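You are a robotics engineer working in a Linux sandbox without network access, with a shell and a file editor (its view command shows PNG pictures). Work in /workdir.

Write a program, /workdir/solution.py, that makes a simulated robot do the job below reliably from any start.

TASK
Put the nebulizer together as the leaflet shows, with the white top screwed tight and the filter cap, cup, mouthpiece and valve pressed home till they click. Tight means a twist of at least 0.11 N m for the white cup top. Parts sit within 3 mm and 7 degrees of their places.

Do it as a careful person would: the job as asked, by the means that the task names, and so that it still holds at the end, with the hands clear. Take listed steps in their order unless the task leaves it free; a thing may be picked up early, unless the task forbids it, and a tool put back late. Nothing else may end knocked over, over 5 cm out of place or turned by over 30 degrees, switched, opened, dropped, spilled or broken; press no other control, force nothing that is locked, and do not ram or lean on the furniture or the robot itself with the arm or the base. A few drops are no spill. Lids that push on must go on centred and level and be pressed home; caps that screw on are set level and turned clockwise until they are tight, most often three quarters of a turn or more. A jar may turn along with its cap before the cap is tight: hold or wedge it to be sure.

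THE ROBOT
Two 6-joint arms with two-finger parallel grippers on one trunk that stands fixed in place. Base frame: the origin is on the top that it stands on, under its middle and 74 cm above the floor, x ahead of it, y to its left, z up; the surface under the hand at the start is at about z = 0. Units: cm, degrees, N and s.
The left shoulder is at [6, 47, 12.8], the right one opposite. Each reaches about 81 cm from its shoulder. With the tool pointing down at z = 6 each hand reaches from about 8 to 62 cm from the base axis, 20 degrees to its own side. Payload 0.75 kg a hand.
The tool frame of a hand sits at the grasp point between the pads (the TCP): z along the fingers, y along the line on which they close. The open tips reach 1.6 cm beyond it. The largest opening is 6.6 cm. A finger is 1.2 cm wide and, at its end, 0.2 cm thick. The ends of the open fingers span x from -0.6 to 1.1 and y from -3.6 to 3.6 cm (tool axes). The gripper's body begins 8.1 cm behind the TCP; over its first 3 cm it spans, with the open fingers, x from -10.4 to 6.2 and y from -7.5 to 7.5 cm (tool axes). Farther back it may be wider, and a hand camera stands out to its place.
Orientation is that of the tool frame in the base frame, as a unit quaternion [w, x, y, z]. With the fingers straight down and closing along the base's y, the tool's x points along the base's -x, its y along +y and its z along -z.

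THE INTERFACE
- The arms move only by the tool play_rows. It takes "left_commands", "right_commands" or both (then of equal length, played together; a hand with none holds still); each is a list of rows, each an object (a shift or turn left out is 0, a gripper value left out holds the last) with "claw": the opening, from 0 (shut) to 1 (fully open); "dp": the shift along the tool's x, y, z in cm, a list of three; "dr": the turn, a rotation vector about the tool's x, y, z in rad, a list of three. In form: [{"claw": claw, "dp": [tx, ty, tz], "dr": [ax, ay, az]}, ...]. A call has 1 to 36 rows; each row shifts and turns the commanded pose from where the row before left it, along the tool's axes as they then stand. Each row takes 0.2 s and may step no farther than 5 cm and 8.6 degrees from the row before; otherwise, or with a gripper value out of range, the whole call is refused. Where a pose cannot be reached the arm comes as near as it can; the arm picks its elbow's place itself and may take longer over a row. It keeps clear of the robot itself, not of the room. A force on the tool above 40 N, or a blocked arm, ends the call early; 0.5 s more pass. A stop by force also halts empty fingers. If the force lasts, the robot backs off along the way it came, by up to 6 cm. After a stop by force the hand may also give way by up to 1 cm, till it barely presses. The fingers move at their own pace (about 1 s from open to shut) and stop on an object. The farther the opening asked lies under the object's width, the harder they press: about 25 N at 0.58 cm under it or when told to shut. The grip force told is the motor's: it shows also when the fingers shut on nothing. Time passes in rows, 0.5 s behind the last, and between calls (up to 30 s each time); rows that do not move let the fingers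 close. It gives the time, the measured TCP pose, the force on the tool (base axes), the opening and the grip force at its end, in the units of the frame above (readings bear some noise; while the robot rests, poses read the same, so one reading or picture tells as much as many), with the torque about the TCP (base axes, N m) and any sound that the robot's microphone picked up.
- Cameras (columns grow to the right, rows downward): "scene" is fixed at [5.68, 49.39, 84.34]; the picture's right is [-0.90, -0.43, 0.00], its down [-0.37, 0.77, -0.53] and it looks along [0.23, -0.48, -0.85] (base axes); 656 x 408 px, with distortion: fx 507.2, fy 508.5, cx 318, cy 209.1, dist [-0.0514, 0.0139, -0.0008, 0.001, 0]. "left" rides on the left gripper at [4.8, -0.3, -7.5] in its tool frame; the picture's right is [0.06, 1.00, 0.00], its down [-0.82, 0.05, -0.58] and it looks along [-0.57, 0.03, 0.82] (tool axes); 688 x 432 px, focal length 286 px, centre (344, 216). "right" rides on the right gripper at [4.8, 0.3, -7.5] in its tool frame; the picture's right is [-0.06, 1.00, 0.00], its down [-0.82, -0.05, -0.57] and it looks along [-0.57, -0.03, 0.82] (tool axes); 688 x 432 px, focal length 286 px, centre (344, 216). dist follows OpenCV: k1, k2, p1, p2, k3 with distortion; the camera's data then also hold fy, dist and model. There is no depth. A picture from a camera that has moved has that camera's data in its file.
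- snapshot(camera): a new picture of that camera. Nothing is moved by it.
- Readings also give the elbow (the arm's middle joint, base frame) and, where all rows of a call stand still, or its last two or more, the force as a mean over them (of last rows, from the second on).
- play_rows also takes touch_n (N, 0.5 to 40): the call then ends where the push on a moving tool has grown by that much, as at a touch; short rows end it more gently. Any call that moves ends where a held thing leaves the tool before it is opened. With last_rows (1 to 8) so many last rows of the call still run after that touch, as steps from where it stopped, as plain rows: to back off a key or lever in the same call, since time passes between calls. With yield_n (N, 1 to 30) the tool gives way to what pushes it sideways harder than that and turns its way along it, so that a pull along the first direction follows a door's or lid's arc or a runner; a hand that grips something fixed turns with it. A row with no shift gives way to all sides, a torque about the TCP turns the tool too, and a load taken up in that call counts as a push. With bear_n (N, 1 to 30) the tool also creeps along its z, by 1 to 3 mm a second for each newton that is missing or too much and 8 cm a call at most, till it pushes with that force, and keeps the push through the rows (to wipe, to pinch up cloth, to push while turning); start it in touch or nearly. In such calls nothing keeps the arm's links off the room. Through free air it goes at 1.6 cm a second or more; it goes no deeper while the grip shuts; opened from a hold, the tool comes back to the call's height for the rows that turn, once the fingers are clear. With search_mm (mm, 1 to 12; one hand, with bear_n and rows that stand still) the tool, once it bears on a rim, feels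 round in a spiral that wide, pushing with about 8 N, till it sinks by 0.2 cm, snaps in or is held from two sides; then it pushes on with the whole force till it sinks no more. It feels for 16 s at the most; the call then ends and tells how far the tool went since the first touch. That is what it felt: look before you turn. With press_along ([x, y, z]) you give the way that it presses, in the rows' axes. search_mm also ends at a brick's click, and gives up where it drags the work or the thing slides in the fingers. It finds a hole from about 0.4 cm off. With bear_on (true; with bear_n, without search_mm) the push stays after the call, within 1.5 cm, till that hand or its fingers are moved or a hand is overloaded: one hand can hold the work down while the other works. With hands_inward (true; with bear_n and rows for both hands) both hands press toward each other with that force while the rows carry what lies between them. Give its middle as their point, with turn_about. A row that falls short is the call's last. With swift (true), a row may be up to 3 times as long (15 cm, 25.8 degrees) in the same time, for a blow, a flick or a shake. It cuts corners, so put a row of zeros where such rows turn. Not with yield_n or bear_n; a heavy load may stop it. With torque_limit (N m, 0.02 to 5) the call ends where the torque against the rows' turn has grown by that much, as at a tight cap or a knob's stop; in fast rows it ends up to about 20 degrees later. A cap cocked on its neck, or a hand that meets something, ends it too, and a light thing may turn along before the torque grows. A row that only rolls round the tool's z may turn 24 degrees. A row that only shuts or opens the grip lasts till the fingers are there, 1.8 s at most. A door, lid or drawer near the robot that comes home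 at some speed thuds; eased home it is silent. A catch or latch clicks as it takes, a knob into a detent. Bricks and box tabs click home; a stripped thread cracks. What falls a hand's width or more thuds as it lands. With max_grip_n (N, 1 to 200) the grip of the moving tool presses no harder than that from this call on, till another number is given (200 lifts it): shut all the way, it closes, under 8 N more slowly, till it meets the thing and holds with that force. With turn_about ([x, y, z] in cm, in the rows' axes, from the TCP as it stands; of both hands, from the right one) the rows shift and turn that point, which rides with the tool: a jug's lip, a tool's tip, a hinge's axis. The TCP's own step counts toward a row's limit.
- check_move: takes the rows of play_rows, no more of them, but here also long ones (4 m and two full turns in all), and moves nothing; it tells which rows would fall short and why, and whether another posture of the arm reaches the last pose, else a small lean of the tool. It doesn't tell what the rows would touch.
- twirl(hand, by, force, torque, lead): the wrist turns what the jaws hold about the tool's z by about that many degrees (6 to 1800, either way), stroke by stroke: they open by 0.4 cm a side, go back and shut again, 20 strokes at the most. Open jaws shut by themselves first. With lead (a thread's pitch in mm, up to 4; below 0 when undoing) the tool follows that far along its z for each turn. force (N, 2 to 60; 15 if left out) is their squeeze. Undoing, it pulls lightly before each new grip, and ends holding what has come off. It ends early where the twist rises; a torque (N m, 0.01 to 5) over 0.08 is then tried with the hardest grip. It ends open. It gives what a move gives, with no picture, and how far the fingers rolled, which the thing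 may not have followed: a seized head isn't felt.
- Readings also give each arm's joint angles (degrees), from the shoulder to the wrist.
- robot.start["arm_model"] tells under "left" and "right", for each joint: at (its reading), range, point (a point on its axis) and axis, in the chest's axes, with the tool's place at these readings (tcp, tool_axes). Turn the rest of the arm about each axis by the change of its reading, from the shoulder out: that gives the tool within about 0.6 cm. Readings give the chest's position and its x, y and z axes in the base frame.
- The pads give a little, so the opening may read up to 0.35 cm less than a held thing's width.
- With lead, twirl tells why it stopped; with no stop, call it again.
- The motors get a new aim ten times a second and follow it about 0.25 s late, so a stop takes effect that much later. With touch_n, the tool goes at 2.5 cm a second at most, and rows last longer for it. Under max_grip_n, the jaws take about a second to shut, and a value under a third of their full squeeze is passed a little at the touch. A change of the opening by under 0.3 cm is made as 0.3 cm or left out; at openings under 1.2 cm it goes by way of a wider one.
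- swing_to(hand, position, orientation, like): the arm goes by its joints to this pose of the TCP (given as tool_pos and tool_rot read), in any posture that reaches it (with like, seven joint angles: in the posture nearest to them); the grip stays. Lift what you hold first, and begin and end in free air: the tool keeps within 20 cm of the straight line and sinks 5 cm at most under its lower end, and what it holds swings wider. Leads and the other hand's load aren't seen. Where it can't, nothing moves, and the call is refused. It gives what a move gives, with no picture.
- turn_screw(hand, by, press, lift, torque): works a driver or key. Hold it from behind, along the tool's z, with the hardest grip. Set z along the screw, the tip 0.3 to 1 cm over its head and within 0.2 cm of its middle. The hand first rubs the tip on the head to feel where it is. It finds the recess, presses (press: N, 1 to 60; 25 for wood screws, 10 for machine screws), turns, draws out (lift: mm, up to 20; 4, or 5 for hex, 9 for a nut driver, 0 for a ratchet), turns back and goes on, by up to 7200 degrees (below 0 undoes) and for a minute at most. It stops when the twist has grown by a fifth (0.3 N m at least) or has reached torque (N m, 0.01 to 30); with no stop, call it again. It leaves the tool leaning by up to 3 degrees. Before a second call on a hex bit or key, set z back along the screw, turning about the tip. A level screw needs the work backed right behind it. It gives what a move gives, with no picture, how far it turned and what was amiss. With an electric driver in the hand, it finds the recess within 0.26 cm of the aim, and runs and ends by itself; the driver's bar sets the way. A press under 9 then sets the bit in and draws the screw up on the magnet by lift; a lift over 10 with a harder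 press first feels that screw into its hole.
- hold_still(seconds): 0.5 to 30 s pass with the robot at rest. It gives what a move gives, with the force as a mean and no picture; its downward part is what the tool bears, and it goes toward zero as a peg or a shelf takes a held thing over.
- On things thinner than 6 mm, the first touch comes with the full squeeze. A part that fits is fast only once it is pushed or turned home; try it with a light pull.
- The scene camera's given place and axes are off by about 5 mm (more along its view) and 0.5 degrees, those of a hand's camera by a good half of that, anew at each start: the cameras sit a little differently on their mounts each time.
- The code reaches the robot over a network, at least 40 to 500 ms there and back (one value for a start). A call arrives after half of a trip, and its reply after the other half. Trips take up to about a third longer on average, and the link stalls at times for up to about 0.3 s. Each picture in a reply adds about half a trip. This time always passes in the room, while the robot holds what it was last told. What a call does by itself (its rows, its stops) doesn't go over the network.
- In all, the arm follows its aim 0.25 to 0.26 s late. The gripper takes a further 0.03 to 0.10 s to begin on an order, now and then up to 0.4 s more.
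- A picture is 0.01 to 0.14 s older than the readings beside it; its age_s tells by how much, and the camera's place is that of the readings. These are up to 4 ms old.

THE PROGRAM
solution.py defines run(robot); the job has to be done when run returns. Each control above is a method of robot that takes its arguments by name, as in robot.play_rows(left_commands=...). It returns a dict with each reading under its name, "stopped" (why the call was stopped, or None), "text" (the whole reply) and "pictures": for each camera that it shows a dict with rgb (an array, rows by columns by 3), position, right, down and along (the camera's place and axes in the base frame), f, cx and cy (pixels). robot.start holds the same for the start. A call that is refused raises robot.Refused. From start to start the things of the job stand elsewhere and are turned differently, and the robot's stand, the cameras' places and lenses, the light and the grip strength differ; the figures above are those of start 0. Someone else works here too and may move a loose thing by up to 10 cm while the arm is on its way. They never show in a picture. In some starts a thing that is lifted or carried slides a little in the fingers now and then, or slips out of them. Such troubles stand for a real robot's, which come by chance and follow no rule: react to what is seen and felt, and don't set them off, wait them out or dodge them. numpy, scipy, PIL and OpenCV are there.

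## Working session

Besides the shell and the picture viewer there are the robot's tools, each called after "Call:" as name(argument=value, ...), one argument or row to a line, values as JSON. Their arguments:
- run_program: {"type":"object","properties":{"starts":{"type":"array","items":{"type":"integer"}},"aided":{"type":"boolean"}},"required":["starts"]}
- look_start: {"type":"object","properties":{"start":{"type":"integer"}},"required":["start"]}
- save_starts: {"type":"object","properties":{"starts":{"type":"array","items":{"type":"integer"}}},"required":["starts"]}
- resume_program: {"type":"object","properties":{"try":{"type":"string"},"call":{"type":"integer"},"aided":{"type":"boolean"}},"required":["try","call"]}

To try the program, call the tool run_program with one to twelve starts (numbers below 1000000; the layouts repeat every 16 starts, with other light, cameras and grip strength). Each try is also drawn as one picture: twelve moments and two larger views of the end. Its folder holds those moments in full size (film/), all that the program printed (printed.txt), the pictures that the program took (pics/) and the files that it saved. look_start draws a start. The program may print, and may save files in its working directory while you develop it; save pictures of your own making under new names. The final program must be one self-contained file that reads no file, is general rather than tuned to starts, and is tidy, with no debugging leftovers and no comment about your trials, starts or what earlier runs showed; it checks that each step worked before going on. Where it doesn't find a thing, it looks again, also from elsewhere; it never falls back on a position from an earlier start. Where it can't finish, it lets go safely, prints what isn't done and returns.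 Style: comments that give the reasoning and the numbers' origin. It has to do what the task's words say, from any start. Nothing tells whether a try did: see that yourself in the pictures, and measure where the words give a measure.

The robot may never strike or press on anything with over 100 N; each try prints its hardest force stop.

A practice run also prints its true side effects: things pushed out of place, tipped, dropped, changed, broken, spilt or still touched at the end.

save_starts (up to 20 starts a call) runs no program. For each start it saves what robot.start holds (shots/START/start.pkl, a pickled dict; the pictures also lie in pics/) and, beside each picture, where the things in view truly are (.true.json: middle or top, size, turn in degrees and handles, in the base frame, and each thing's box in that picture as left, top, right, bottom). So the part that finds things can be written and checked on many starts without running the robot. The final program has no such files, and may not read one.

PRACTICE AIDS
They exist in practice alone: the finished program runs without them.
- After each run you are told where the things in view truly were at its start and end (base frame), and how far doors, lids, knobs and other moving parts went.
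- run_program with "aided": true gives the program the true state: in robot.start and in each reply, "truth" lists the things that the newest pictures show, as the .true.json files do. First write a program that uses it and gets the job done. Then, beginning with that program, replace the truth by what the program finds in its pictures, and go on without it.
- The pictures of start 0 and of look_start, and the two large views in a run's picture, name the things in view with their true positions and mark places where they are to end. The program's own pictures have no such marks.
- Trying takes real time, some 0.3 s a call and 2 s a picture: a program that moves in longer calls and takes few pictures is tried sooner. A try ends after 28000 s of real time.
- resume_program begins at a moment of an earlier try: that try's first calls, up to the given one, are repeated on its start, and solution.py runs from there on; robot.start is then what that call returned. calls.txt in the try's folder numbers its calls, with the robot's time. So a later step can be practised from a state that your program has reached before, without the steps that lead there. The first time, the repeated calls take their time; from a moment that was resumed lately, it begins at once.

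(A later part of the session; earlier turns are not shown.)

```bash
cd /workdir && cut -c1-170 runs/009_start5/log.txt | grep -v "   turn\|   look" | head -330
```

```text
[0] -- find right tray
[3]    search right tray 1.0 [ 29.6 -25.2   0. ]
[7]    search baffle 0.94 [ 24.63 -21.67   0.3 ]
[7]    search top 0.99 [ 32.13 -21.37   0.3 ]
[7]    search mouthpiece 0.88 [ 33.03 -29.32   0.3 ]
[7]    search valve 1.0 [ 24.33 -29.17   0.3 ]
[7] -- find compressor
[9]    search compressor 0.84 [22.6 -2.   0. ]
[11] -- find left tray
[14]    search left tray 1.0 [27.2 21.2  0. ]
[18]    search filter 1.0 [23.83 24.24  0.3 ]
[18]    search cap 0.98 [24.88 17.64  0.3 ]
[18]    search cup 0.85 [31.33 21.84  0.3 ]
[18]    EST right tray [ 28.81 -25.46   0.  ] yaw 2.8 tilt 0.0 rel [-14.36 -19.7    0.  ] TRUE [28.8, -25.9, 1.0] yaw -88.0 tilt 0 z [0.0, 2.0]
[18]    EST baffle [ 24.63 -21.58   0.26] yaw 0.0 tilt 0.0 rel [-13.97 -14.01   0.26] TRUE [24.6, -22.0, 2.9] yaw -88.0 tilt 0 z [0.4, 5.4]
[18]    EST top [ 32.18 -21.51   0.26] yaw -0.0 tilt 0.0 rel [ -9.17 -19.83   0.26] TRUE [32.1, -22.0, 2.1] yaw -88.0 tilt 0 z [0.4, 3.8]
[18]    EST mouthpiece [ 33.02 -29.22   0.31] yaw -87.1 tilt 0.0 rel [-14.63 -25.33   0.31] TRUE [31.5, -29.8, 2.7] yaw -88.0 tilt 0 z [0.4, 4.9]
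[18]    EST valve [ 24.3  -29.16   0.4 ] yaw 0.0 tilt 0.0 rel [-20.07 -18.53   0.4 ] TRUE [24.2, -29.5, 1.3] yaw -88.0 tilt 0 z [0.4, 2.3]
[18]    EST compressor [22.54 -1.9  -0.  ] yaw 51.0 tilt 0.0 rel [0. 0. 0.] TRUE [22.7, -2.4, 4.6] yaw 50.0 tilt 0 z [0.0, 9.1]
[18]    EST left tray [27.82 21.41 -0.01] yaw 98.5 tilt 0.0 rel [21.44 10.56 -0.  ] TRUE [28.3, 21.0, 0.6] yaw -82.0 tilt 0 z [0.0, 1.1]
[18]    EST filter [23.87 24.33  0.37] yaw 0.0 tilt 0.0 rel [21.23 15.47  0.37] TRUE [24.3, 23.9, 1.4] yaw -82.0 tilt 0 z [0.4, 2.4]
[18]    EST cap [24.91 17.39  0.35] yaw 0.0 tilt 0.0 rel [16.49 10.3   0.35] TRUE [25.3, 17.0, 1.6] yaw -82.0 tilt 0 z [0.4, 2.9]
[18]    EST cup [31.32 21.9   0.34] yaw 30.4 tilt 0.0 rel [24.02  8.15  0.34] TRUE [31.7, 21.4, 3.3] yaw -82.0 tilt 0 z [0.4, 6.2]
[18] == fit filter 0
[18]    off filter [25.73 15.47 -7.43] 0.0 -51.0
[18]    plan 1.12 left 0
[22]    miss [ 0.02  0.11  0.02 -0.11 -0.04 -0.01]
[24]    miss [ 0.1   0.01  0.06 -0.1  -0.11  0.24]
[26]    miss [ 0.02  0.03  0.06 -0.08  0.02 -0.05]
[27]    EST filter [23.89 24.34  0.32] yaw 0.0 tilt 0.0 rel [21.22 15.48  0.33] TRUE [24.3, 23.9, 1.4] yaw -82.0 tilt 0 z [0.4, 2.4]
[28]    shut 1.47 8.5
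[30]    track 0.88 [ 0.05  0.02  0.05 -0.23 -0.55  0.1 ] w 1.32 6.2
[32]    track 0.98 [-0.01  0.01  0.01 -0.11 -0.47  0.02] w 1.32 6.8
[34]    track 0.98 [-0.01  0.01  0.01 -0.12 -0.19  0.02] w 1.32 6.6
[36]    track 0.9 [ 0.01 -0.01  0.    0.    0.18  0.02] w 1.32 6.8
[36]    miss [-0.01 -0.09 -1.09  1.09  0.26 -0.32]
[38]    track 0.88 [ 0.   -0.   -0.   -0.02  0.12  0.01] w 1.32 6.0
[38]    miss [ 0.02 -0.03 -0.43  0.43  0.42 -0.07]
[40]    track 0.93 [ 0.   -0.    0.   -0.04 -0.02  0.03] w 1.32 6.2
[40]    miss [ 0.01 -0.03 -0.14  0.41  0.37  0.01]
[42]    track 0.95 [-0.   -0.    0.   -0.03  0.01  0.02] w 1.32 6.1
[42]    miss [ 0.06  0.02 -0.06 -0.18  0.06  0.2 ]
[43]    in 0.6 [ 0.14  0.04 -0.14 -0.17 -0.09 -0.12] [2.2, -5.7, -0.8]
[44]    in 0.3 [ 0.08  0.06 -0.01 -0.06 -0.12 -0.14] [1.4, -6.8, 1.2]
[45]    in 0.0 [ 0.06  0.04 -0.15 -0.07 -0.12  0.39] [4.0, -12.6, 4.3]
[46]    push [ 0.06  0.04 -0.15 -0.07 -0.12  0.39] [0.22, -0.76, 3.29]
[47]    push [ 0.07  0.05 -0.25 -0.01 -0.37  0.38] [1.58, -5.47, 5.55]
[48]    push [ 0.07  0.06 -0.34  0.08 -0.5   0.25] [-1.14, 0.87, 5.63]
[49]    push [ 0.09  0.1  -0.35  0.31 -1.02  0.02] [-0.63, -1.46, 6.72]
[50]    push [ 0.1   0.11 -0.35  0.31 -1.02  0.02] [0.04, -6.8, 11.75]
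[52]    track 0.9 [-0.06 -0.   -0.03  0.15 -0.27 -0.03] w 1.32 6.6
[52]    rest [ 0.15  0.08 -0.32 -0.01 -1.26 -0.02]
[56]    EST filter [19.79 -5.44  7.67] yaw 10.8 tilt 1.3 rel [-4.4  -0.06  7.67] TRUE [19.8, -5.8, 8.8] yaw -74.0 tilt 0 z [7.8, 9.8]
[56]    off filter [ 0.1  -0.06 -0.13] 1.3 -40.0
[56]    off filter [ 0.1  -0.06 -0.13] 1.3 -40.0
[56] == fit cap 0
[56]    off cap [21.06 10.4  -7.51] 0.0 -50.8
[56]    plan 0.98 left 10
[60]    miss [ 0.02 -0.04  0.29 -0.65 -0.19  0.01]
[62]    miss [-0.07  0.08  0.04 -0.09  0.05 -0.24]
[64]    miss [-0.09  0.01  0.01 -0.    0.18  0.06]
[65]    EST cap [24.94 17.42  0.37] yaw -0.0 tilt 0.0 rel [16.57 10.4   0.37] TRUE [25.3, 17.0, 1.6] yaw -82.0 tilt 0 z [0.4, 2.9]
[66]    shut 3.19 21.8
[68]    track 0.79 [ 0.06 -0.   -0.05  0.18  5.43 -0.15] w 3.19 22.5
[70]    track 0.75 [ 0.    0.01 -0.01  0.07 -0.1  -0.03] w 3.19 21.8
[72]    track 0.99 [-0.04 -0.    0.03 -0.02 -4.53  0.  ] w 3.19 22.1
[74]    track 1.0 [-0.01  0.   -0.01 -0.12 -0.51  0.02] w 3.19 22.4
[74]    miss [-0.19  0.08  0.47 -0.75 -0.2  -0.28]
[76]    track 0.96 [ 0.01  0.   -0.01 -0.08  0.04  0.01] w 3.19 21.9
[76]    miss [-0.   -0.09  0.35 -0.43 -0.33 -0.03]
[78]    track 0.97 [ 0.01  0.   -0.01 -0.05  0.1   0.01] w 3.19 22.4
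[78]    miss [-0.07 -0.07  0.1  -0.17 -0.04 -0.09]
[80]    track 0.99 [ 0.    0.   -0.01 -0.04  0.03  0.01] w 3.19 22.2
[80]    miss [-0.01  0.02 -0.   -0.07 -0.06 -0.17]
[81]    in 1.6 [ 0.06  0.02 -0.03 -0.15  0.08  0.14] [-0.5, -0.7, 3.9]
[82]    in 1.07 [ 0.14  0.03  0.08 -0.14  0.09  0.18] [1.4, -1.7, 5.4]
[83]    in 0.53 [ 0.11  0.04  0.05 -0.14  0.11  0.28] [2.0, -3.0, 4.9]
[84]    in 0.0 [ 0.08 -0.    0.03 -0.08  0.03  0.23] [2.2, -4.8, 6.7]
[85]    push [ 0.08 -0.01 -0.   -0.09 -0.17 -0.25] [-0.05, -1.8, 11.21]
[87]    track 0.99 [ 0.    0.    0.01 -0.04  0.1   0.01] w 3.19 22.5
[87]    rest [ 0.02  0.05  0.03  0.27 -0.15 -0.3 ]
[91]    EST cap [19.68 -5.49  7.89] yaw -79.5 tilt 0.5 rel [-4.49  0.    7.9 ] TRUE [19.8, -5.9, 9.2] yaw -162.0 tilt 0 z [7.9, 10.4]
[91]    off cap [ 0.01  0.   -0.  ] 0.5 -130.3
[91] press cap right 0
[97]    miss [-0.08  0.01 -0.2  -0.41  0.02  0.12]
[99]    miss [ 0.02  0.02  0.12 -0.1  -0.05  0.06]
[101]    push [ 0.03  0.09  0.09  0.04 -0.06  0.06] [1.78, 5.27, 15.23] 1.34
[102]    push [0.01 0.06 0.08 0.23 0.08 0.06] [3.73, 11.62, 20.5] 1.34
[103]      # play_rows ['heard: snap']
[103]    push [-0.01  0.01  0.    0.32  0.14  0.05] [2.49, 6.54, 18.5] 1.34
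[107]    EST cap [19.71 -5.46  7.67] yaw -79.5 tilt 0.2 rel [-4.45 -0.    7.68] TRUE [19.8, -5.9, 9.0] yaw -162.0 tilt 0 z [7.8, 10.3]
[107]    off cap [ 0.05 -0.   -0.12] 0.2 -130.3
[107] == fit cup 0
[107]    off cup [20.65  8.24 -7.51] 0.0 -20.3
[111]    EST cup [31.37 21.92  0.4 ] yaw 97.1 tilt 0.0 rel [24.15  8.23  0.4 ] TRUE [31.7, 21.4, 3.3] yaw -82.0 tilt 0 z [0.4, 6.2]
[113]    EST cup [31.37 21.92  0.39] yaw -174.8 tilt 0.0 rel [24.15  8.23  0.4 ] TRUE [31.7, 21.4, 3.3] yaw -82.0 tilt 0 z [0.4, 6.2]
[113]    plan 0.52 left 0
[117]    miss [ 0.06 -0.09  0.04 -0.04  0.17  0.31]
[119]    miss [ 0.09  0.01  0.05 -0.18 -0.19 -0.33]
[121]    miss [ 0.02  0.11 -0.02 -0.08 -0.13  0.36]
[122]    EST cup [31.36 21.92  0.4 ] yaw -173.9 tilt 0.0 rel [24.14  8.25  0.4 ] TRUE [31.7, 21.4, 3.3] yaw -82.0 tilt 0 z [0.4, 6.2]
[123]    shut 3.98 22.6
[125]    track 0.77 [-0.06  0.   -0.07 -0.01 -1.72 -0.05] w 3.98 22.8
[127]    track 0.91 [-0.02  0.01 -0.01 -0.1  -0.17 -0.03] w 3.98 22.5
[129]    track 0.73 [-0.01  0.01 -0.05 -0.11 -0.16 -0.02] w 3.98 23.0
[131]    track 0.87 [ 0.03  0.01  0.   -0.13  0.27 -0.04] w 3.98 23.3
[131]    miss [-0.15  0.13  0.33  0.34  0.06 -0.11]
[133]    wide track 0.63 0.87
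[133]    track 0.87 [ 0.01 -0.    0.01 -0.03  0.08 -0.22] w 3.98 22.7
[133]    miss [ 0.01 -0.14  0.27 -0.17 -0.19 -0.02]
[135]    track 0.83 [-0.02 -0.01  0.    0.05 -0.16 -0.01] w 3.98 22.8
[135]    miss [-0.01 -0.05 -0.23 -0.12 -0.01  0.11]
[137]    track 0.84 [-0.01 -0.    0.    0.03 -0.07 -0.  ] w 3.98 22.4
[137]    miss [ 0.03  0.04 -0.2  -0.01  0.11  0.02]
[138]    in 0.9 [ 0.03 -0.01  0.05 -0.18 -0.26 -0.01] [7.2, -15.8, 9.2]
[139]    in 0.45 [ 0.05 -0.03  0.2  -0.58 -0.19 -0.15] [3.1, -8.4, 9.0]
[140]    in 0.0 [ 0.04 -0.    0.26 -0.49 -0.26 -0.27] [3.8, -8.6, 9.8]
[141]    push [ 0.01 -0.03  0.18 -0.4  -0.5  -0.38] [1.12, -2.86, 7.08]
[142]    push [ 0.01 -0.    0.12 -0.41 -0.5  -0.3 ] [2.87, -8.1, 14.14]
[144]    track 0.75 [-0.01 -0.   -0.01  0.09 -0.09  0.  ] w 3.98 23.1
[144]    rest [-0.02 -0.03  0.12 -0.47 -0.36 -0.42]
[148]    EST cup [24.74  0.65  7.96] yaw 140.6 tilt 2.5 rel [ 3.39 -0.09  7.97] TRUE [24.9, 0.3, 10.8] yaw -128.0 tilt 0 z [7.9, 13.7]
[148]    off cup [-0.11 -0.09  0.07] 2.6 89.5
[148] press cup left 0
[153]    miss [-0.   -0.04 -0.08 -0.09  0.07 -0.17]
[155]    miss [ 0.07 -0.03  0.2   0.01 -0.22  0.23]
[157]    push [-0.02  0.07 -0.02 -0.42 -0.37 -0.26] [5.33, -13.37, 4.68] 2.73
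[158]    push [-0.01  0.11 -0.04 -0.34 -0.28 -0.25] [4.44, -12.23, 6.35] 2.73
[159]    push [-0.02  0.11 -0.04 -0.18 -0.44 -0.41] [2.94, -10.57, 7.85] 2.73
[160]    push [-0.03  0.11 -0.06 -0.09 -0.85 -0.58] [3.18, -11.97, 11.35] 2.71
[161]    push [-0.03  0.17 -0.09  0.08 -0.84 -0.75] [1.95, -9.48, 13.1] 2.68
[162]    push [-0.02  0.27 -0.09  0.23 -1.   -0.59] [1.98, -9.47, 15.5] 2.68
[163]      # play_rows ['heard: snap']
[163]    push [ 0.04  0.3  -0.18  0.07 -1.17 -0.46] [1.21, -11.06, 19.03] 2.66
[167]    EST cup [24.71  0.83  7.72] yaw 140.5 tilt 4.6 rel [ 3.32 -0.13  7.72] TRUE [24.9, 0.6, 10.7] yaw -129.0 tilt 0 z [7.8, 13.6]
[167]    off cup [-0.18 -0.13 -0.08] 4.6 89.0
[167] == fit baffle 0
[167]    off baffle [-17.82 -14.08  -9.45] 0.0 -51.6
[167]    plan 1.24 right 0
[172]    miss [ 0.03 -0.   -0.01 -0.17  0.17 -0.27]
[174]    miss [-0.06  0.02  0.01 -0.08 -0.02  0.09]
[176]    miss [-0.05  0.05 -0.03 -0.1  -0.02  0.14]
[177]    EST baffle [ 24.66 -21.61   0.39] yaw 0.1 tilt 0.0 rel [-14.28 -14.02   0.39] TRUE [24.6, -22.0, 2.9] yaw -88.0 tilt 0 z [0.4, 5.4]
[178]    shut 1.14 13.5
[180]    track 0.87 [-0.   -0.02 -0.02  0.14 -0.12  0.02] w 1.12 13.1
[182]    track 0.95 [-0.01 -0.   -0.   -0.02 -0.02  0.  ] w 1.12 13.1
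[184]    track 0.91 [ 0.01 -0.    0.02 -0.02 -0.09  0.  ] w 1.12 13.5
[186]    track 0.95 [-0.01  0.01 -0.   -0.04  0.04 -0.  ] w 1.12 13.0
[186]    miss [-0.08 -0.06  0.28 -0.   -0.17  0.  ]
[188]    track 0.93 [ 0.   -0.    0.    0.04  0.04 -0.  ] w 1.12 13.2
[188]    miss [ 0.08  0.11  0.05 -0.1  -0.05 -0.06]
[190]    track 0.91 [-0.01  0.    0.   -0.04 -0.06 -0.  ] w 1.12 13.4
[190]    miss [-0.04  0.1  -0.53 -0.35  0.47  0.34]
[192]    track 0.95 [ 0.   -0.    0.01  0.06 -0.07 -0.  ] w 1.12 12.7
[192]    miss [ 0.07  0.01 -0.17 -0.04 -0.15 -0.1 ]
[193]    in 3.5 [-0.03  0.06 -0.23  0.    0.06  0.19] [8.5, 24.2, 7.5]
[194]    in 2.8 [ 0.01  0.01 -0.18 -0.25  0.13 -0.18] [8.6, 23.9, 6.6]
[195]    in 2.1 [ 0.06 -0.03 -0.15 -0.06 -0.18  0.23] [4.7, 12.3, -0.4]
[196]    in 1.4 [ 0.03  0.04 -0.14  0.    0.07 -0.16] [8.5, 24.0, 5.4]
[197]    in 0.7 [ 0.02 -0.02 -0.15 -0.21  0.03  0.27] [9.0, 23.9, 6.4]
[198]    in 0.0 [ 0.03  0.01  0.01 -0.23  0.02 -0.34] [8.8, 22.7, 6.3]
[199]    push [ 0.02 -0.01 -0.    0.04 -0.16 -0.36] [6.06, 16.35, 5.13]
[200]    push [-0.06 -0.09 -0.03  0.13 -0.02 -0.36] [3.9, 9.56, 3.65]
[201]    push [-0.06 -0.08 -0.03  0.13 -0.02 -0.25] [1.92, 4.68, 3.19]
[202]    push [-0.07 -0.09 -0.03  0.36  0.03 -0.37] [5.56, 13.09, 8.37]
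[204]    wide track 0.58 0.63
[204]    track 0.58 [ 0.02 -0.01 -0.    0.07  0.47  0.  ] w 1.12 13.3
[204]    rest [ 0.03 -0.08 -0.03  0.09  0.33 -0.4 ]
[208]    EST baffle [24.73  0.93  9.78] yaw 1.0 tilt 0.3 rel [ 3.47 -0.05  9.77] TRUE [24.9, 0.5, 12.3] yaw -86.0 tilt 0 z [9.8, 14.8]
[208]    off baffle [-0.03 -0.05 -0.03] 0.3 -50.4
[208]    off baffle [-0.03 -0.05 -0.03] 0.3 -50.4
[208] == fit top 0
[208]    off top [-12.98 -19.89 -12.77] 0.0 -51.4
[208]    plan 0.79 right 0
[211] TROUBLE something has been moved
[211] == fit top 1
[211] -- find top
[213]    search top 1.0 [ 26.15 -24.28   0.3 ]
[215]    off top [-18.79 -16.89 -12.74] 0.0 -51.4
[215]    plan 0.89 right 0
[219]    miss [-0.05 -0.03  0.04  0.03  0.08  0.07]
[221]    miss [ 0.01  0.    0.08  0.14 -0.02 -0.09]
[223]    miss [-0.02 -0.02  0.01  0.1  -0.02 -0.19]
[224]    EST top [ 26.2  -24.24   0.37] yaw -0.0 tilt 0.0 rel [-15.28 -16.9    0.37] TRUE [26.2, -24.7, 2.1] yaw -89.0 tilt 0 z [0.4, 3.8]
[225]    shut 4.88 19.5
[227]    track 0.81 [ 0.01  0.01 -0.   -0.23  0.21 -0.02] w 4.88 18.5
[229]    track 0.77 [-0.01  0.    0.03  0.31  0.56 -0.  ] w 4.88 18.9
[231]    track 0.8 [-0.02  0.    0.01  0.   -0.75 -0.  ] w 4.88 19.2
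[233]    track 0.84 [-0.01  0.   -0.   -0.11 -0.25 -0.  ] w 4.88 18.7
[233]    miss [ 0.14  0.23 -0.81 -0.64  0.15 -0.12]
[235]    track 0.76 [ 0.02  0.01 -0.02 -0.32  0.79 -0.  ] w 4.88 19.5
[235]    miss [ 0.05  0.02 -0.29 -1.04  0.31  0.06]
[237]    track 0.8 [ 0.03 -0.   -0.01 -0.01  0.68 -0.  ] w 4.88 18.8
[237]    miss [-0.09 -0.02 -0.12 -0.56  0.03  0.04]
[239]    track 0.75 [ 0.    0.   -0.    0.12  0.06 -0.  ] w 4.88 18.7
[239]    miss [-0.07  0.01  0.09 -0.5  -0.12  0.01]
[240]    in 1.5 [-0.07  0.01 -0.06 -0.57 -0.12  0.01] [7.9, 23.2, 5.3]
[241]    in 1.0 [-0.03  0.02  0.06 -0.48 -0.03 -0.01] [7.6, 22.2, 5.8]
[242]    in 0.5 [-0.03  0.03  0.03 -0.48 -0.03 -0.04] [8.1, 22.3, 5.8]
[243]    in 0.0 [ 0.   -0.01 -0.02 -0.16  0.14 -0.07] [9.2, 23.6, 5.0]
[244]    push [-0.01 -0.01 -0.02 -0.08  0.22 -0.07] [6.19, 14.22, 2.53]
[245]    push [-0.02 -0.06 -0.02  0.    0.31 -0.08] [4.8, 12.72, 2.96]
[246]    push [-0.04 -0.08 -0.01  0.    0.31 -0.08] [7.42, 20.81, 9.56]
[248]    track 0.76 [-0.02 -0.   -0.    0.28  0.03 -0.01] w 4.88 18.9
[248]    rest [ 0.01  0.   -0.03 -0.41  0.02  0.18]
[252]    EST top [24.67  0.81 13.01] yaw 1.3 tilt 0.1 rel [ 3.53 -0.01 13.  ] TRUE [24.8, 0.3, 14.8] yaw -87.0 tilt 0 z [13.1, 16.5]
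[252]    off top [ 0.03 -0.01 -0.1 ] 0.2 -49.8
[252] screw left 0
[261]    miss [-0.01  0.11 -0.51  0.53  0.34  0.16]
[274]    EST top [24.66  0.77 12.94] yaw 1.3 tilt 0.5 rel [ 3.44 -0.02 12.94] TRUE [24.9, 0.4, 14.7] yaw 165.0 tilt 0 z [13.0, 16.4]
[277]    miss [ 0.15  0.17 -0.19  0.42 -0.23  0.4 ]
[290]    EST top [24.69  0.95 12.86] yaw 1.3 tilt 0.5 rel [ 3.45 -0.03 12.86] TRUE [24.9, 0.6, 14.6] yaw 58.0 tilt 0 z [12.9, 16.3]
[293]    miss [-0.01  0.07 -0.02  0.11  0.14 -0.09]
[306]    EST top [24.76  1.09 12.76] yaw 1.3 tilt 0.6 rel [ 3.45 -0.02 12.76] TRUE [25.0, 0.7, 14.5] yaw -50.0 tilt 0 z [12.8, 16.2]
[309]    miss [ 0.05  0.12  0.19  0.   -0.3  -0.08]
[322]    EST top [24.81  1.19 12.68] yaw 1.3 tilt 0.6 rel [ 3.45 -0.02 12.67] TRUE [25.0, 0.7, 14.5] yaw -153.0 tilt 0 z [12.8, 16.2]
[325]    miss [ 0.04  0.08  0.35 -0.13 -0.2  -0.12]
[338]    EST top [24.92  1.23 12.59] yaw 1.3 tilt 0.6 rel [ 3.46 -0.02 12.59] TRUE [25.1, 0.8, 14.4] yaw 99.0 tilt 0 z [12.7, 16.1]
[341]    miss [ 0.07  0.03  0.19  0.03  0.06 -0.03]
[354]    EST top [24.93  1.37 12.5 ] yaw 1.3 tilt 0.7 rel [ 3.45 -0.02 12.49] TRUE [25.1, 0.9, 14.3] yaw -5.0 tilt 0 z [12.6, 16.0]
[357]    miss [ 0.08  0.07 -0.02  0.01 -0.17  0.27]
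[372]    EST top [24.97  1.46 12.42] yaw 1.3 tilt 0.7 rel [ 3.45 -0.02 12.42] TRUE [25.2, 1.0, 14.2] yaw -104.0 tilt 0 z [12.5, 15.9]
[374]    off top [-0.04 -0.01 -0.1 ] 0.7 -50.4
[374] == fit mouthpiece 0
[374]    off mouthpiece [-19.15 -25.36 -13.62] 0.0 -138.9
[374]    plan 0.97 right 10
[379]    miss [-0.02  0.07  0.08  0.23  0.19 -0.19]
[381]    miss [ 0.03  0.17  0.03 -0.15 -0.08  0.03]
[383]    miss [ 0.01  0.09 -0.01 -0.15 -0.01  0.13]
[384]    EST mouthpiece [ 33.   -29.22   0.38] yaw -87.3 tilt 0.0 rel [-15.65 -25.35   0.39] TRUE [31.5, -29.8, 2.7] yaw -88.0 tilt 0 z [0.4, 4.9]
[385]    shut 2.71 21.7
[387]    track 0.72 [-0.    0.02 -0.03  0.02  0.03 -0.11] w 2.71 22.0
[390]    wide track 0.62 0.73
[390]    track 0.73 [-0.02 -0.02  0.31 -0.12  1.19 -1.28] w 2.71 22.2
[392]    track 0.76 [-0.01 -0.01 -0.02  0.38 -0.35  0.49] w 2.71 22.2
[394]    track 0.69 [ 0.02 -0.   -0.02  0.07  0.09  0.19] w 2.71 22.0
[394]    miss [ 0.2   0.22 -0.77 -0.87  0.21 -0.56]
[396]    track 0.72 [0.02 0.   0.   0.02 0.44 0.12] w 2.71 21.7
[396]    miss [-0.01  0.14 -0.27 -0.36 -0.51 -0.04]
[398]    track 0.78 [ 0.01 -0.   -0.    0.11  0.25  0.2 ] w 2.71 21.8
[398]    miss [-0.04  0.03 -0.14 -0.37 -0.37 -0.24]
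[400]    track 0.74 [-0.   -0.    0.    0.12 -0.    0.14] w 2.71 21.8
[400]    miss [ 0.05 -0.02 -0.09 -0.18 -0.04  0.04]
[401]    in 1.6 [ 0.   -0.   -0.04 -0.29 -0.07 -0.04] [10.0, 22.1, 6.2]
[402]    in 1.07 [ 0.06 -0.03  0.08 -0.07 -0.18  0.01] [9.6, 21.1, 7.6]
[403]    in 0.53 [ 0.04 -0.07  0.49  0.38 -0.29 -0.05] [9.3, 19.3, 8.9]
[404]    in 0.0 [ 0.01 -0.06  0.35  0.57 -0.26  0.26] [7.5, 14.4, 12.3]
[405]    push [ 0.   -0.07  0.33  0.45 -0.46  0.14] [2.94, 6.18, 8.32]
[407]    track 0.76 [-0.03  0.01  0.   -0.11 -0.47 -0.02] w 2.68 22.0
[407]    rest [ 0.05 -0.06  0.36  0.82 -0.15  0.22]
[411]    EST mouthpiece [24.97  1.49 14.59] yaw 51.4 tilt 2.2 rel [ 3.52 -0.01 14.58] TRUE [26.3, 0.1, 16.8] yaw 51.0 tilt 2 z [14.4, 19.1]
[411]    off mouthpiece [ 0.02 -0.01  0.58] 2.2 -0.4
[411] press mouthpiece left 0
[417]    miss [-0.12 -0.03  0.14  0.14 -0.35 -0.17]
[419]    miss [-0.01 -0.04 -0.39  0.59  0.26 -0.22]
[421]    push [-0.04  0.04  0.32 -0.62 -0.08  0.3 ] [6.03, -15.68, 16.61] 1.45
[422]    push [-0.04  0.13  0.3  -0.45 -0.24  0.21] [-2.85, 3.1, 5.0] 1.47
[423]    push [-0.    0.18  0.29 -0.29 -0.39  0.29] [-1.66, -0.82, 9.06] 1.47
[424]    push [-0.01  0.27  0.15  0.03 -0.23  0.37] [-4.3, 4.34, 10.94] 1.47
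[425]    push [ 0.09  0.23 -0.32  0.52 -0.54  0.41] [-0.21, -4.92, 14.45] 1.3
[426]    push [ 0.1   0.23 -0.33  0.6  -0.62  0.42] [-0.39, -6.34, 18.32] 1.3
[427]    push [ 0.12  0.23 -0.36  0.77 -0.94  0.41] [0.49, -8.74, 22.81] 1.3
[428]      # play_rows ['heard: snap']
[428]    push [ 0.15  0.29 -0.86  1.34 -1.02  0.45] [-2.86, -3.22, 20.29] 1.1
[432]    EST mouthpiece [25.03  1.57 14.02] yaw 47.0 tilt 1.7 rel [ 3.54  0.02 14.02] TRUE [26.3, 0.1, 16.3] yaw 46.0 tilt 3 z [13.9, 18.6]
[432]    off mouthpiece [0.04 0.02 0.12] 1.7 -4.7
[432] == fit valve 0
[432]    off valve [-24.52 -18.43 -17.53] 0.1 -51.7
[432]    plan 0.97 right 10
[437]    miss [-0.    0.07 -0.03  0.11  0.07  0.06]
[439]    miss [-0.07  0.01  0.    0.05  0.03  0.01]
[441]    miss [ 0.06  0.09 -0.    0.02 -0.   -0.03]
[442]    EST valve [ 24.29 -29.13   0.35] yaw -0.0 tilt 0.0 rel [-21.03 -18.43   0.37] TRUE [24.1, -29.6, 1.3] yaw -88.0 tilt 0 z [0.4, 2.3]
[443]    shut 2.86 22.7
[445]    track 1.0 [ 0.08  0.03 -0.01 -0.1   0.44  0.05] w 2.86 22.3
[447]    track 1.0 [ 0.   -0.   -0.    0.01  0.1  -0.  ] w 2.86 22.6
[449]    track 1.0 [ 0.    0.01 -0.   -0.01  0.02  0.01] w 2.86 22.5
[451]    track 1.0 [-0.   -0.    0.01 -0.03  0.09  0.  ] w 2.86 22.4
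[451]    miss [ 0.17  0.25 -0.82 -1.28  0.08 -0.43]
[453]    track 1.0 [-0.    0.    0.   -0.01 -0.03  0.  ] w 2.86 22.5
[453]    miss [-0.03  0.12 -0.32 -0.05 -0.07 -0.09]
[455]    track 1.0 [-0.   -0.    0.   -0.01  0.01  0.  ] w 2.86 22.6
[455]    miss [-0.01  0.07 -0.11 -0.01 -0.07 -0.07]
[457]    track 0.95 [-0.    0.    0.   -0.02  0.03  0.  ] w 2.86 22.5
[457]    miss [ 0.01  0.03 -0.03 -0.05 -0.04 -0.08]
[458]    in 0.3 [-0.04  0.    0.21  0.3   0.1   0.25] [7.5, 21.4, 8.2]
[459]    in 0.0 [-0.04  0.02  0.48  0.45 -0.07  0.23] [6.3, 14.0, 9.3]
[460]    push [-0.07 -0.12  0.42  0.38 -0.16  0.28] [2.19, 4.45, 2.53]
[461]    push [-0.07 -0.13  0.42  0.38 -0.16  0.28] [2.56, 5.8, 4.18]
[462]    push [-0.06 -0.16  0.34  0.3  -0.07  0.29] [3.26, 8.29, 8.45]
[464]    track 1.0 [-0.02 -0.    0.01  0.01 -0.53 -0.  ] w 2.86 22.5
[464]    rest [-0.04 -0.17  0.33  0.84 -0.07  0.12]
[468]    EST valve [24.99  1.4  18.24] yaw 71.8 tilt 1.4 rel [ 3.43 -0.05 18.24] TRUE [25.1, 0.9, 19.2] yaw -16.0 tilt 1 z [18.2, 20.2]
[468]    off valve [-0.07 -0.05  0.31] 1.3 20.1
[468] press valve left 0
[474]    miss [ 0.07 -0.26 -1.08  1.08  0.38  0.05]
[476]    miss [-0.04 -0.1  -0.42  0.58  0.34 -0.05]
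[478]    push [ 0.09  0.1   0.09 -0.06 -0.44 -0.09] [3.08, -9.2, 3.13] 1.3
[479]    push [ 0.12  0.14  0.08  0.06 -0.47 -0.2 ] [1.49, -5.36, 3.23] 1.32
[480]    push [ 0.1   0.22  0.07  0.36 -0.66 -0.09] [-1.85, 0.79, 3.02] 1.34
[481]    push [ 0.2   0.28 -0.06  0.31 -0.89 -0.12] [-0.48, -3.21, 8.72] 1.34
[482]    push [ 0.19  0.29 -0.07  0.42 -0.91 -0.12] [1.68, -8.2, 13.52] 1.36
[483]    push [ 0.16  0.28 -0.1   0.58 -1.19 -0.12] [-5.14, 4.39, 7.63] 1.36
[484]    push [ 0.15  0.27 -0.11  0.67 -1.33 -0.13] [1.21, -10.69, 20.39] 1.36
[485]      # play_rows ['heard: snap']
[485]    push [ 0.15  0.27 -0.42  1.   -1.42 -0.15] [1.83, -13.25, 23.69] 1.39
[489]    EST valve [25.04  1.6  17.78] yaw 71.8 tilt 1.0 rel [ 3.57  0.06 17.77] TRUE [25.2, 1.1, 18.7] yaw -16.0 tilt 1 z [17.7, 19.7]
[489]    off valve [ 0.07  0.06 -0.05] 1.0 19.8
```

```bash
cd /workdir && python3 -c "
import cv2
im=cv2.imread('runs/009_start5/film.png'); print(im.shape); s=1300/im.shape[1]; cv2.imwrite('/tmp/a.png',cv2.resize(im,None,fx=s,fy=s,interpolation=cv2.INTER_AREA))"; cat runs/009_start5/printed.txt; nproc; free -g | head -2
```

```text
(1000, 1280, 3)
top TROUBLE something has been moved
done
2
               total        used        free      shared  buff/cache   available
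Mem:               3           0           3           0           0           3
```

View /tmp/a.png

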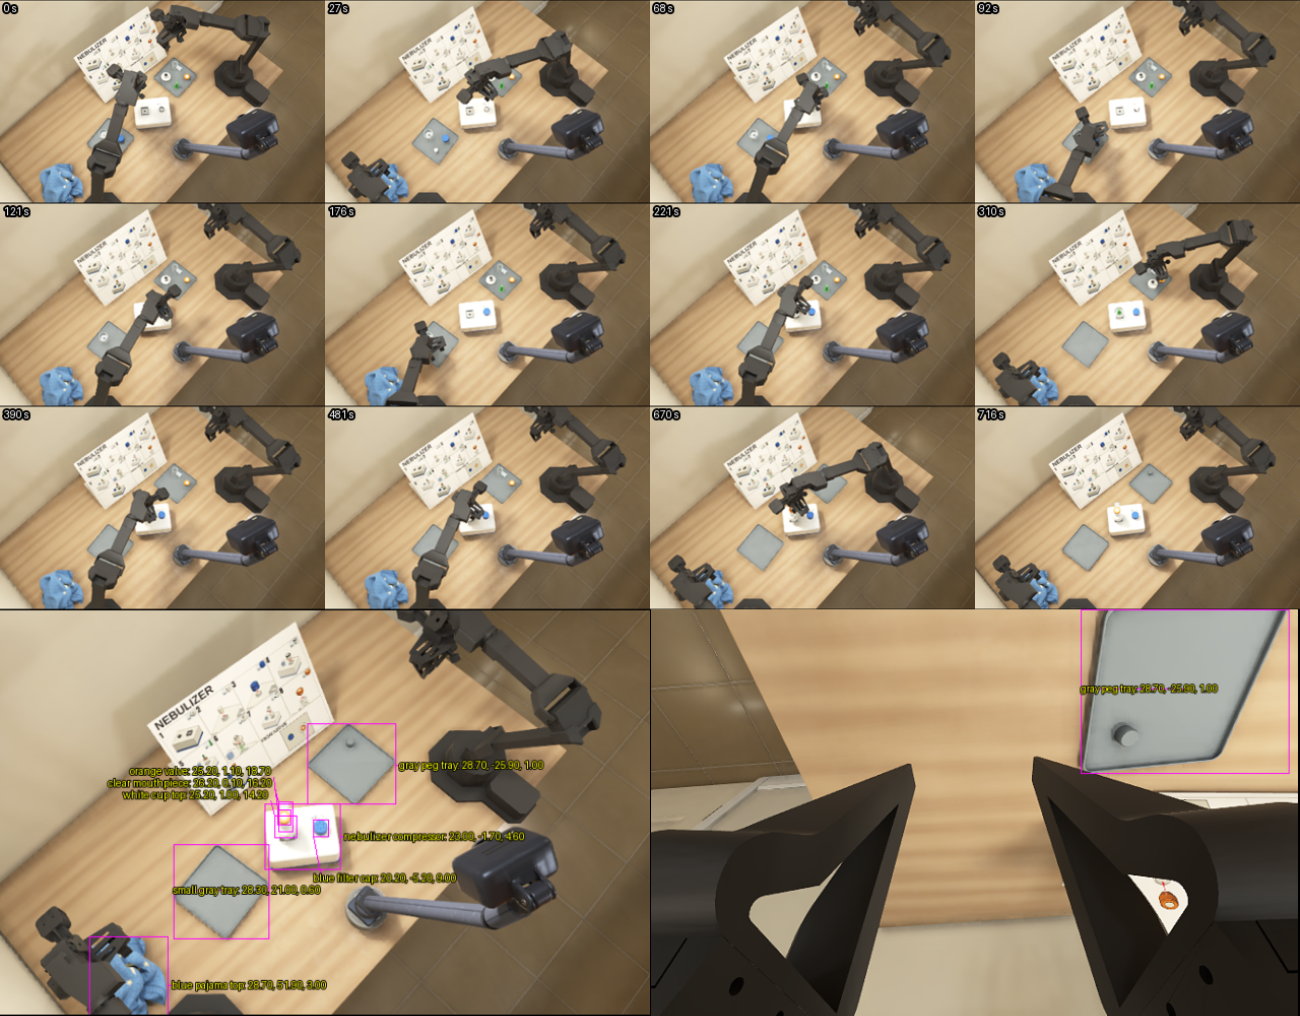

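```bash
cd /workdir && grep -n "fit cup" runs/009_start1/log.txt; cut -c1-150 runs/009_start1/log.txt | awk '/== fit cup 0/,/== fit cup 2/' | grep -v "   look" | head -70; ls /tmp/cups.pkl; grep -n -i "stop" runs/009_start11/log.txt | head -5 | cut -c1-400
```

```text
131:[104] == fit cup 0
174:[138] == fit cup 1
200:[156] == fit cup 2
225:[174] == fit cup 3
250:[192] == fit cup 4
[104] == fit cup 0
[104]    off cup [18.76  2.81 -7.51] 0.0 -44.3
[106]    EST cup [35.35 29.75  0.4 ] yaw 85.6 tilt 0.0 rel [22.25  2.81  0.39] TRUE [35.0, 30.1, 3.3] yaw -93.0 tilt 0 z [0.4, 6.2]
[108]    EST cup [35.35 29.75  0.39] yaw 172.1 tilt 0.0 rel [22.25  2.81  0.39] TRUE [35.0, 30.1, 3.3] yaw -93.0 tilt 0 z [0.4, 6.2]
[108]    plan 0.4 left 0
[112]    miss [-0.03  0.03  0.01  0.03  0.19  0.16]
[114]    miss [-0.01  0.01  0.01 -0.09 -0.01  0.13]
[116]    miss [-0.06 -0.08  0.02 -0.09 -0.02 -0.03]
[117]    EST cup [35.34 29.76  0.39] yaw 172.1 tilt 0.0 rel [22.26  2.83  0.39] TRUE [35.0, 30.1, 3.3] yaw -93.0 tilt 0 z [0.4, 6.2]
[118]    shut 3.97 22.6
[120]    track 0.75 [-0.    0.01  0.23 -0.13 -0.76 -0.  ] w 3.97 23.0
[122]    wide track 0.67 0.9
[122]    track 0.9 [ 0.05  0.01  0.22 -0.09  0.77 -0.  ] w 3.97 22.2
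[124]    track 0.92 [-0.01 -0.   -0.   -0.02 -0.12  0.04] w 3.97 21.9
[126]    track 0.85 [ 0.02  0.02 -0.   -0.09  0.19 -0.01] w 3.97 22.7
[126]    miss [-0.02 -0.24 -0.43  0.6   0.31 -0.06]
[128]    track 0.84 [ 0.    0.    0.01  0.01  0.04 -0.01] w 3.97 22.2
[128]    miss [-0.01 -0.03 -0.11 -0.02  0.15 -0.06]
[130]    track 0.83 [ 0.    0.   -0.   -0.03  0.03  0.  ] w 3.97 22.7
[130]    miss [ 0.08  0.09 -0.01  0.18 -0.24  0.32]
[132]    track 0.84 [-0.01 -0.    0.01  0.01 -0.04 -0.01] w 3.97 22.2
[132]    miss [-0.04  0.   -0.16 -0.17 -0.1   0.12]
[133]    in 0.9 [-0.08 -0.02  0.19 -0.34 -0.09 -0.24] [2.9, -2.7, 5.5]
[134]    in 0.45 [-0.   -0.01  0.53 -0.37 -0.2  -0.25] [4.1, -6.3, 15.9]
[135]    in 0.0 [-0.    0.    0.97 -0.69 -0.6  -0.26] [0.9, 0.6, 15.7]
[136]    push [-0.    0.    0.96 -0.69 -0.6  -0.26] [3.34, -3.12, 18.44]
[138]    track 0.86 [ 0.04 -0.   -0.    0.05  0.44 -0.  ] w 3.97 22.0
[138]    rest [ 0.02  0.01  1.   -0.62 -0.28 -0.38]
[138] TROUBLE the cup does not go in
[138] == fit cup 1
[140]    track 0.86 [-0.01 -0.02  0.01  0.21 -0.06 -0.  ] w 3.97 22.3
[142]    track 0.9 [-0.   -0.   -0.   -0.04 -0.    0.06] w 3.97 22.6
[144]    track 0.83 [ 0.01  0.02 -0.01 -0.09  0.08 -0.  ] w 3.97 22.8
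[144]    miss [ 0.   -0.12 -0.1   0.21  0.17 -0.08]
[146]    track 0.82 [ 0.    0.01 -0.02 -0.08 -0.03  0.  ] w 3.97 22.2
[146]    miss [ 0.01 -0.01 -0.04  0.25  0.13 -0.14]
[148]    track 0.86 [ 0.01  0.    0.01 -0.07  0.07  0.  ] w 3.97 22.5
[148]    miss [0.04 0.02 0.02 0.21 0.15 0.  ]
[150]    track 0.86 [-0.01 -0.    0.01  0.03 -0.03  0.  ] w 3.97 22.1
[150]    miss [ 0.02 -0.   -0.01  0.06  0.11  0.15]
[151]    in 0.9 [-0.   -0.    0.09 -0.19 -0.26 -0.1 ] [8.1, -9.2, 4.8]
[152]    in 0.45 [-0.01  0.    0.52 -0.46 -0.44 -0.22] [6.3, -7.8, 15.1]
[153]    in 0.0 [-0.01  0.02  0.94 -0.91 -0.92 -0.36] [0.8, -0.1, 15.9]
[154]    push [-0.01  0.02  0.94 -0.91 -0.92 -0.36] [2.36, -2.78, 18.75]
[156]    wide track 0.66 0.88
[156]    track 0.88 [ 0.06  0.01 -0.01 -0.13  0.79  0.02] w 3.97 22.1
[156]    rest [ 0.03  0.01  0.99 -0.47 -0.2  -0.39]
[156] TROUBLE the cup does not go in
[156] == fit cup 2
/tmp/cups.pkl
461:[439]      # play_rows ['stopped in row 4 (left hand): the force on the tool passed its limit at 40 N (the readings are from after the stop); the commanded pose is now the measured one']
485:[462]      # play_rows ['stopped in row 3 (left hand): the force on the tool passed its limit at 40 N (the readings are from after the stop); the commanded pose is now the measured one']
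508:[484]      # play_rows ['stopped in row 4 (left hand): the force on the tool passed its limit at 40 N (the readings are from after the stop); the commanded pose is now the measured one']
532:[507]      # play_rows ['stopped in row 3 (left hand): the force on the tool passed its limit at 40 N (the readings are from after the stop); the commanded pose is now the measured one']
554:[528]      # play_rows ['stopped in row 4 (left hand): the force on the tool passed its limit at 40 N (the readings are from after the stop); the commanded pose is now the measured one']
```

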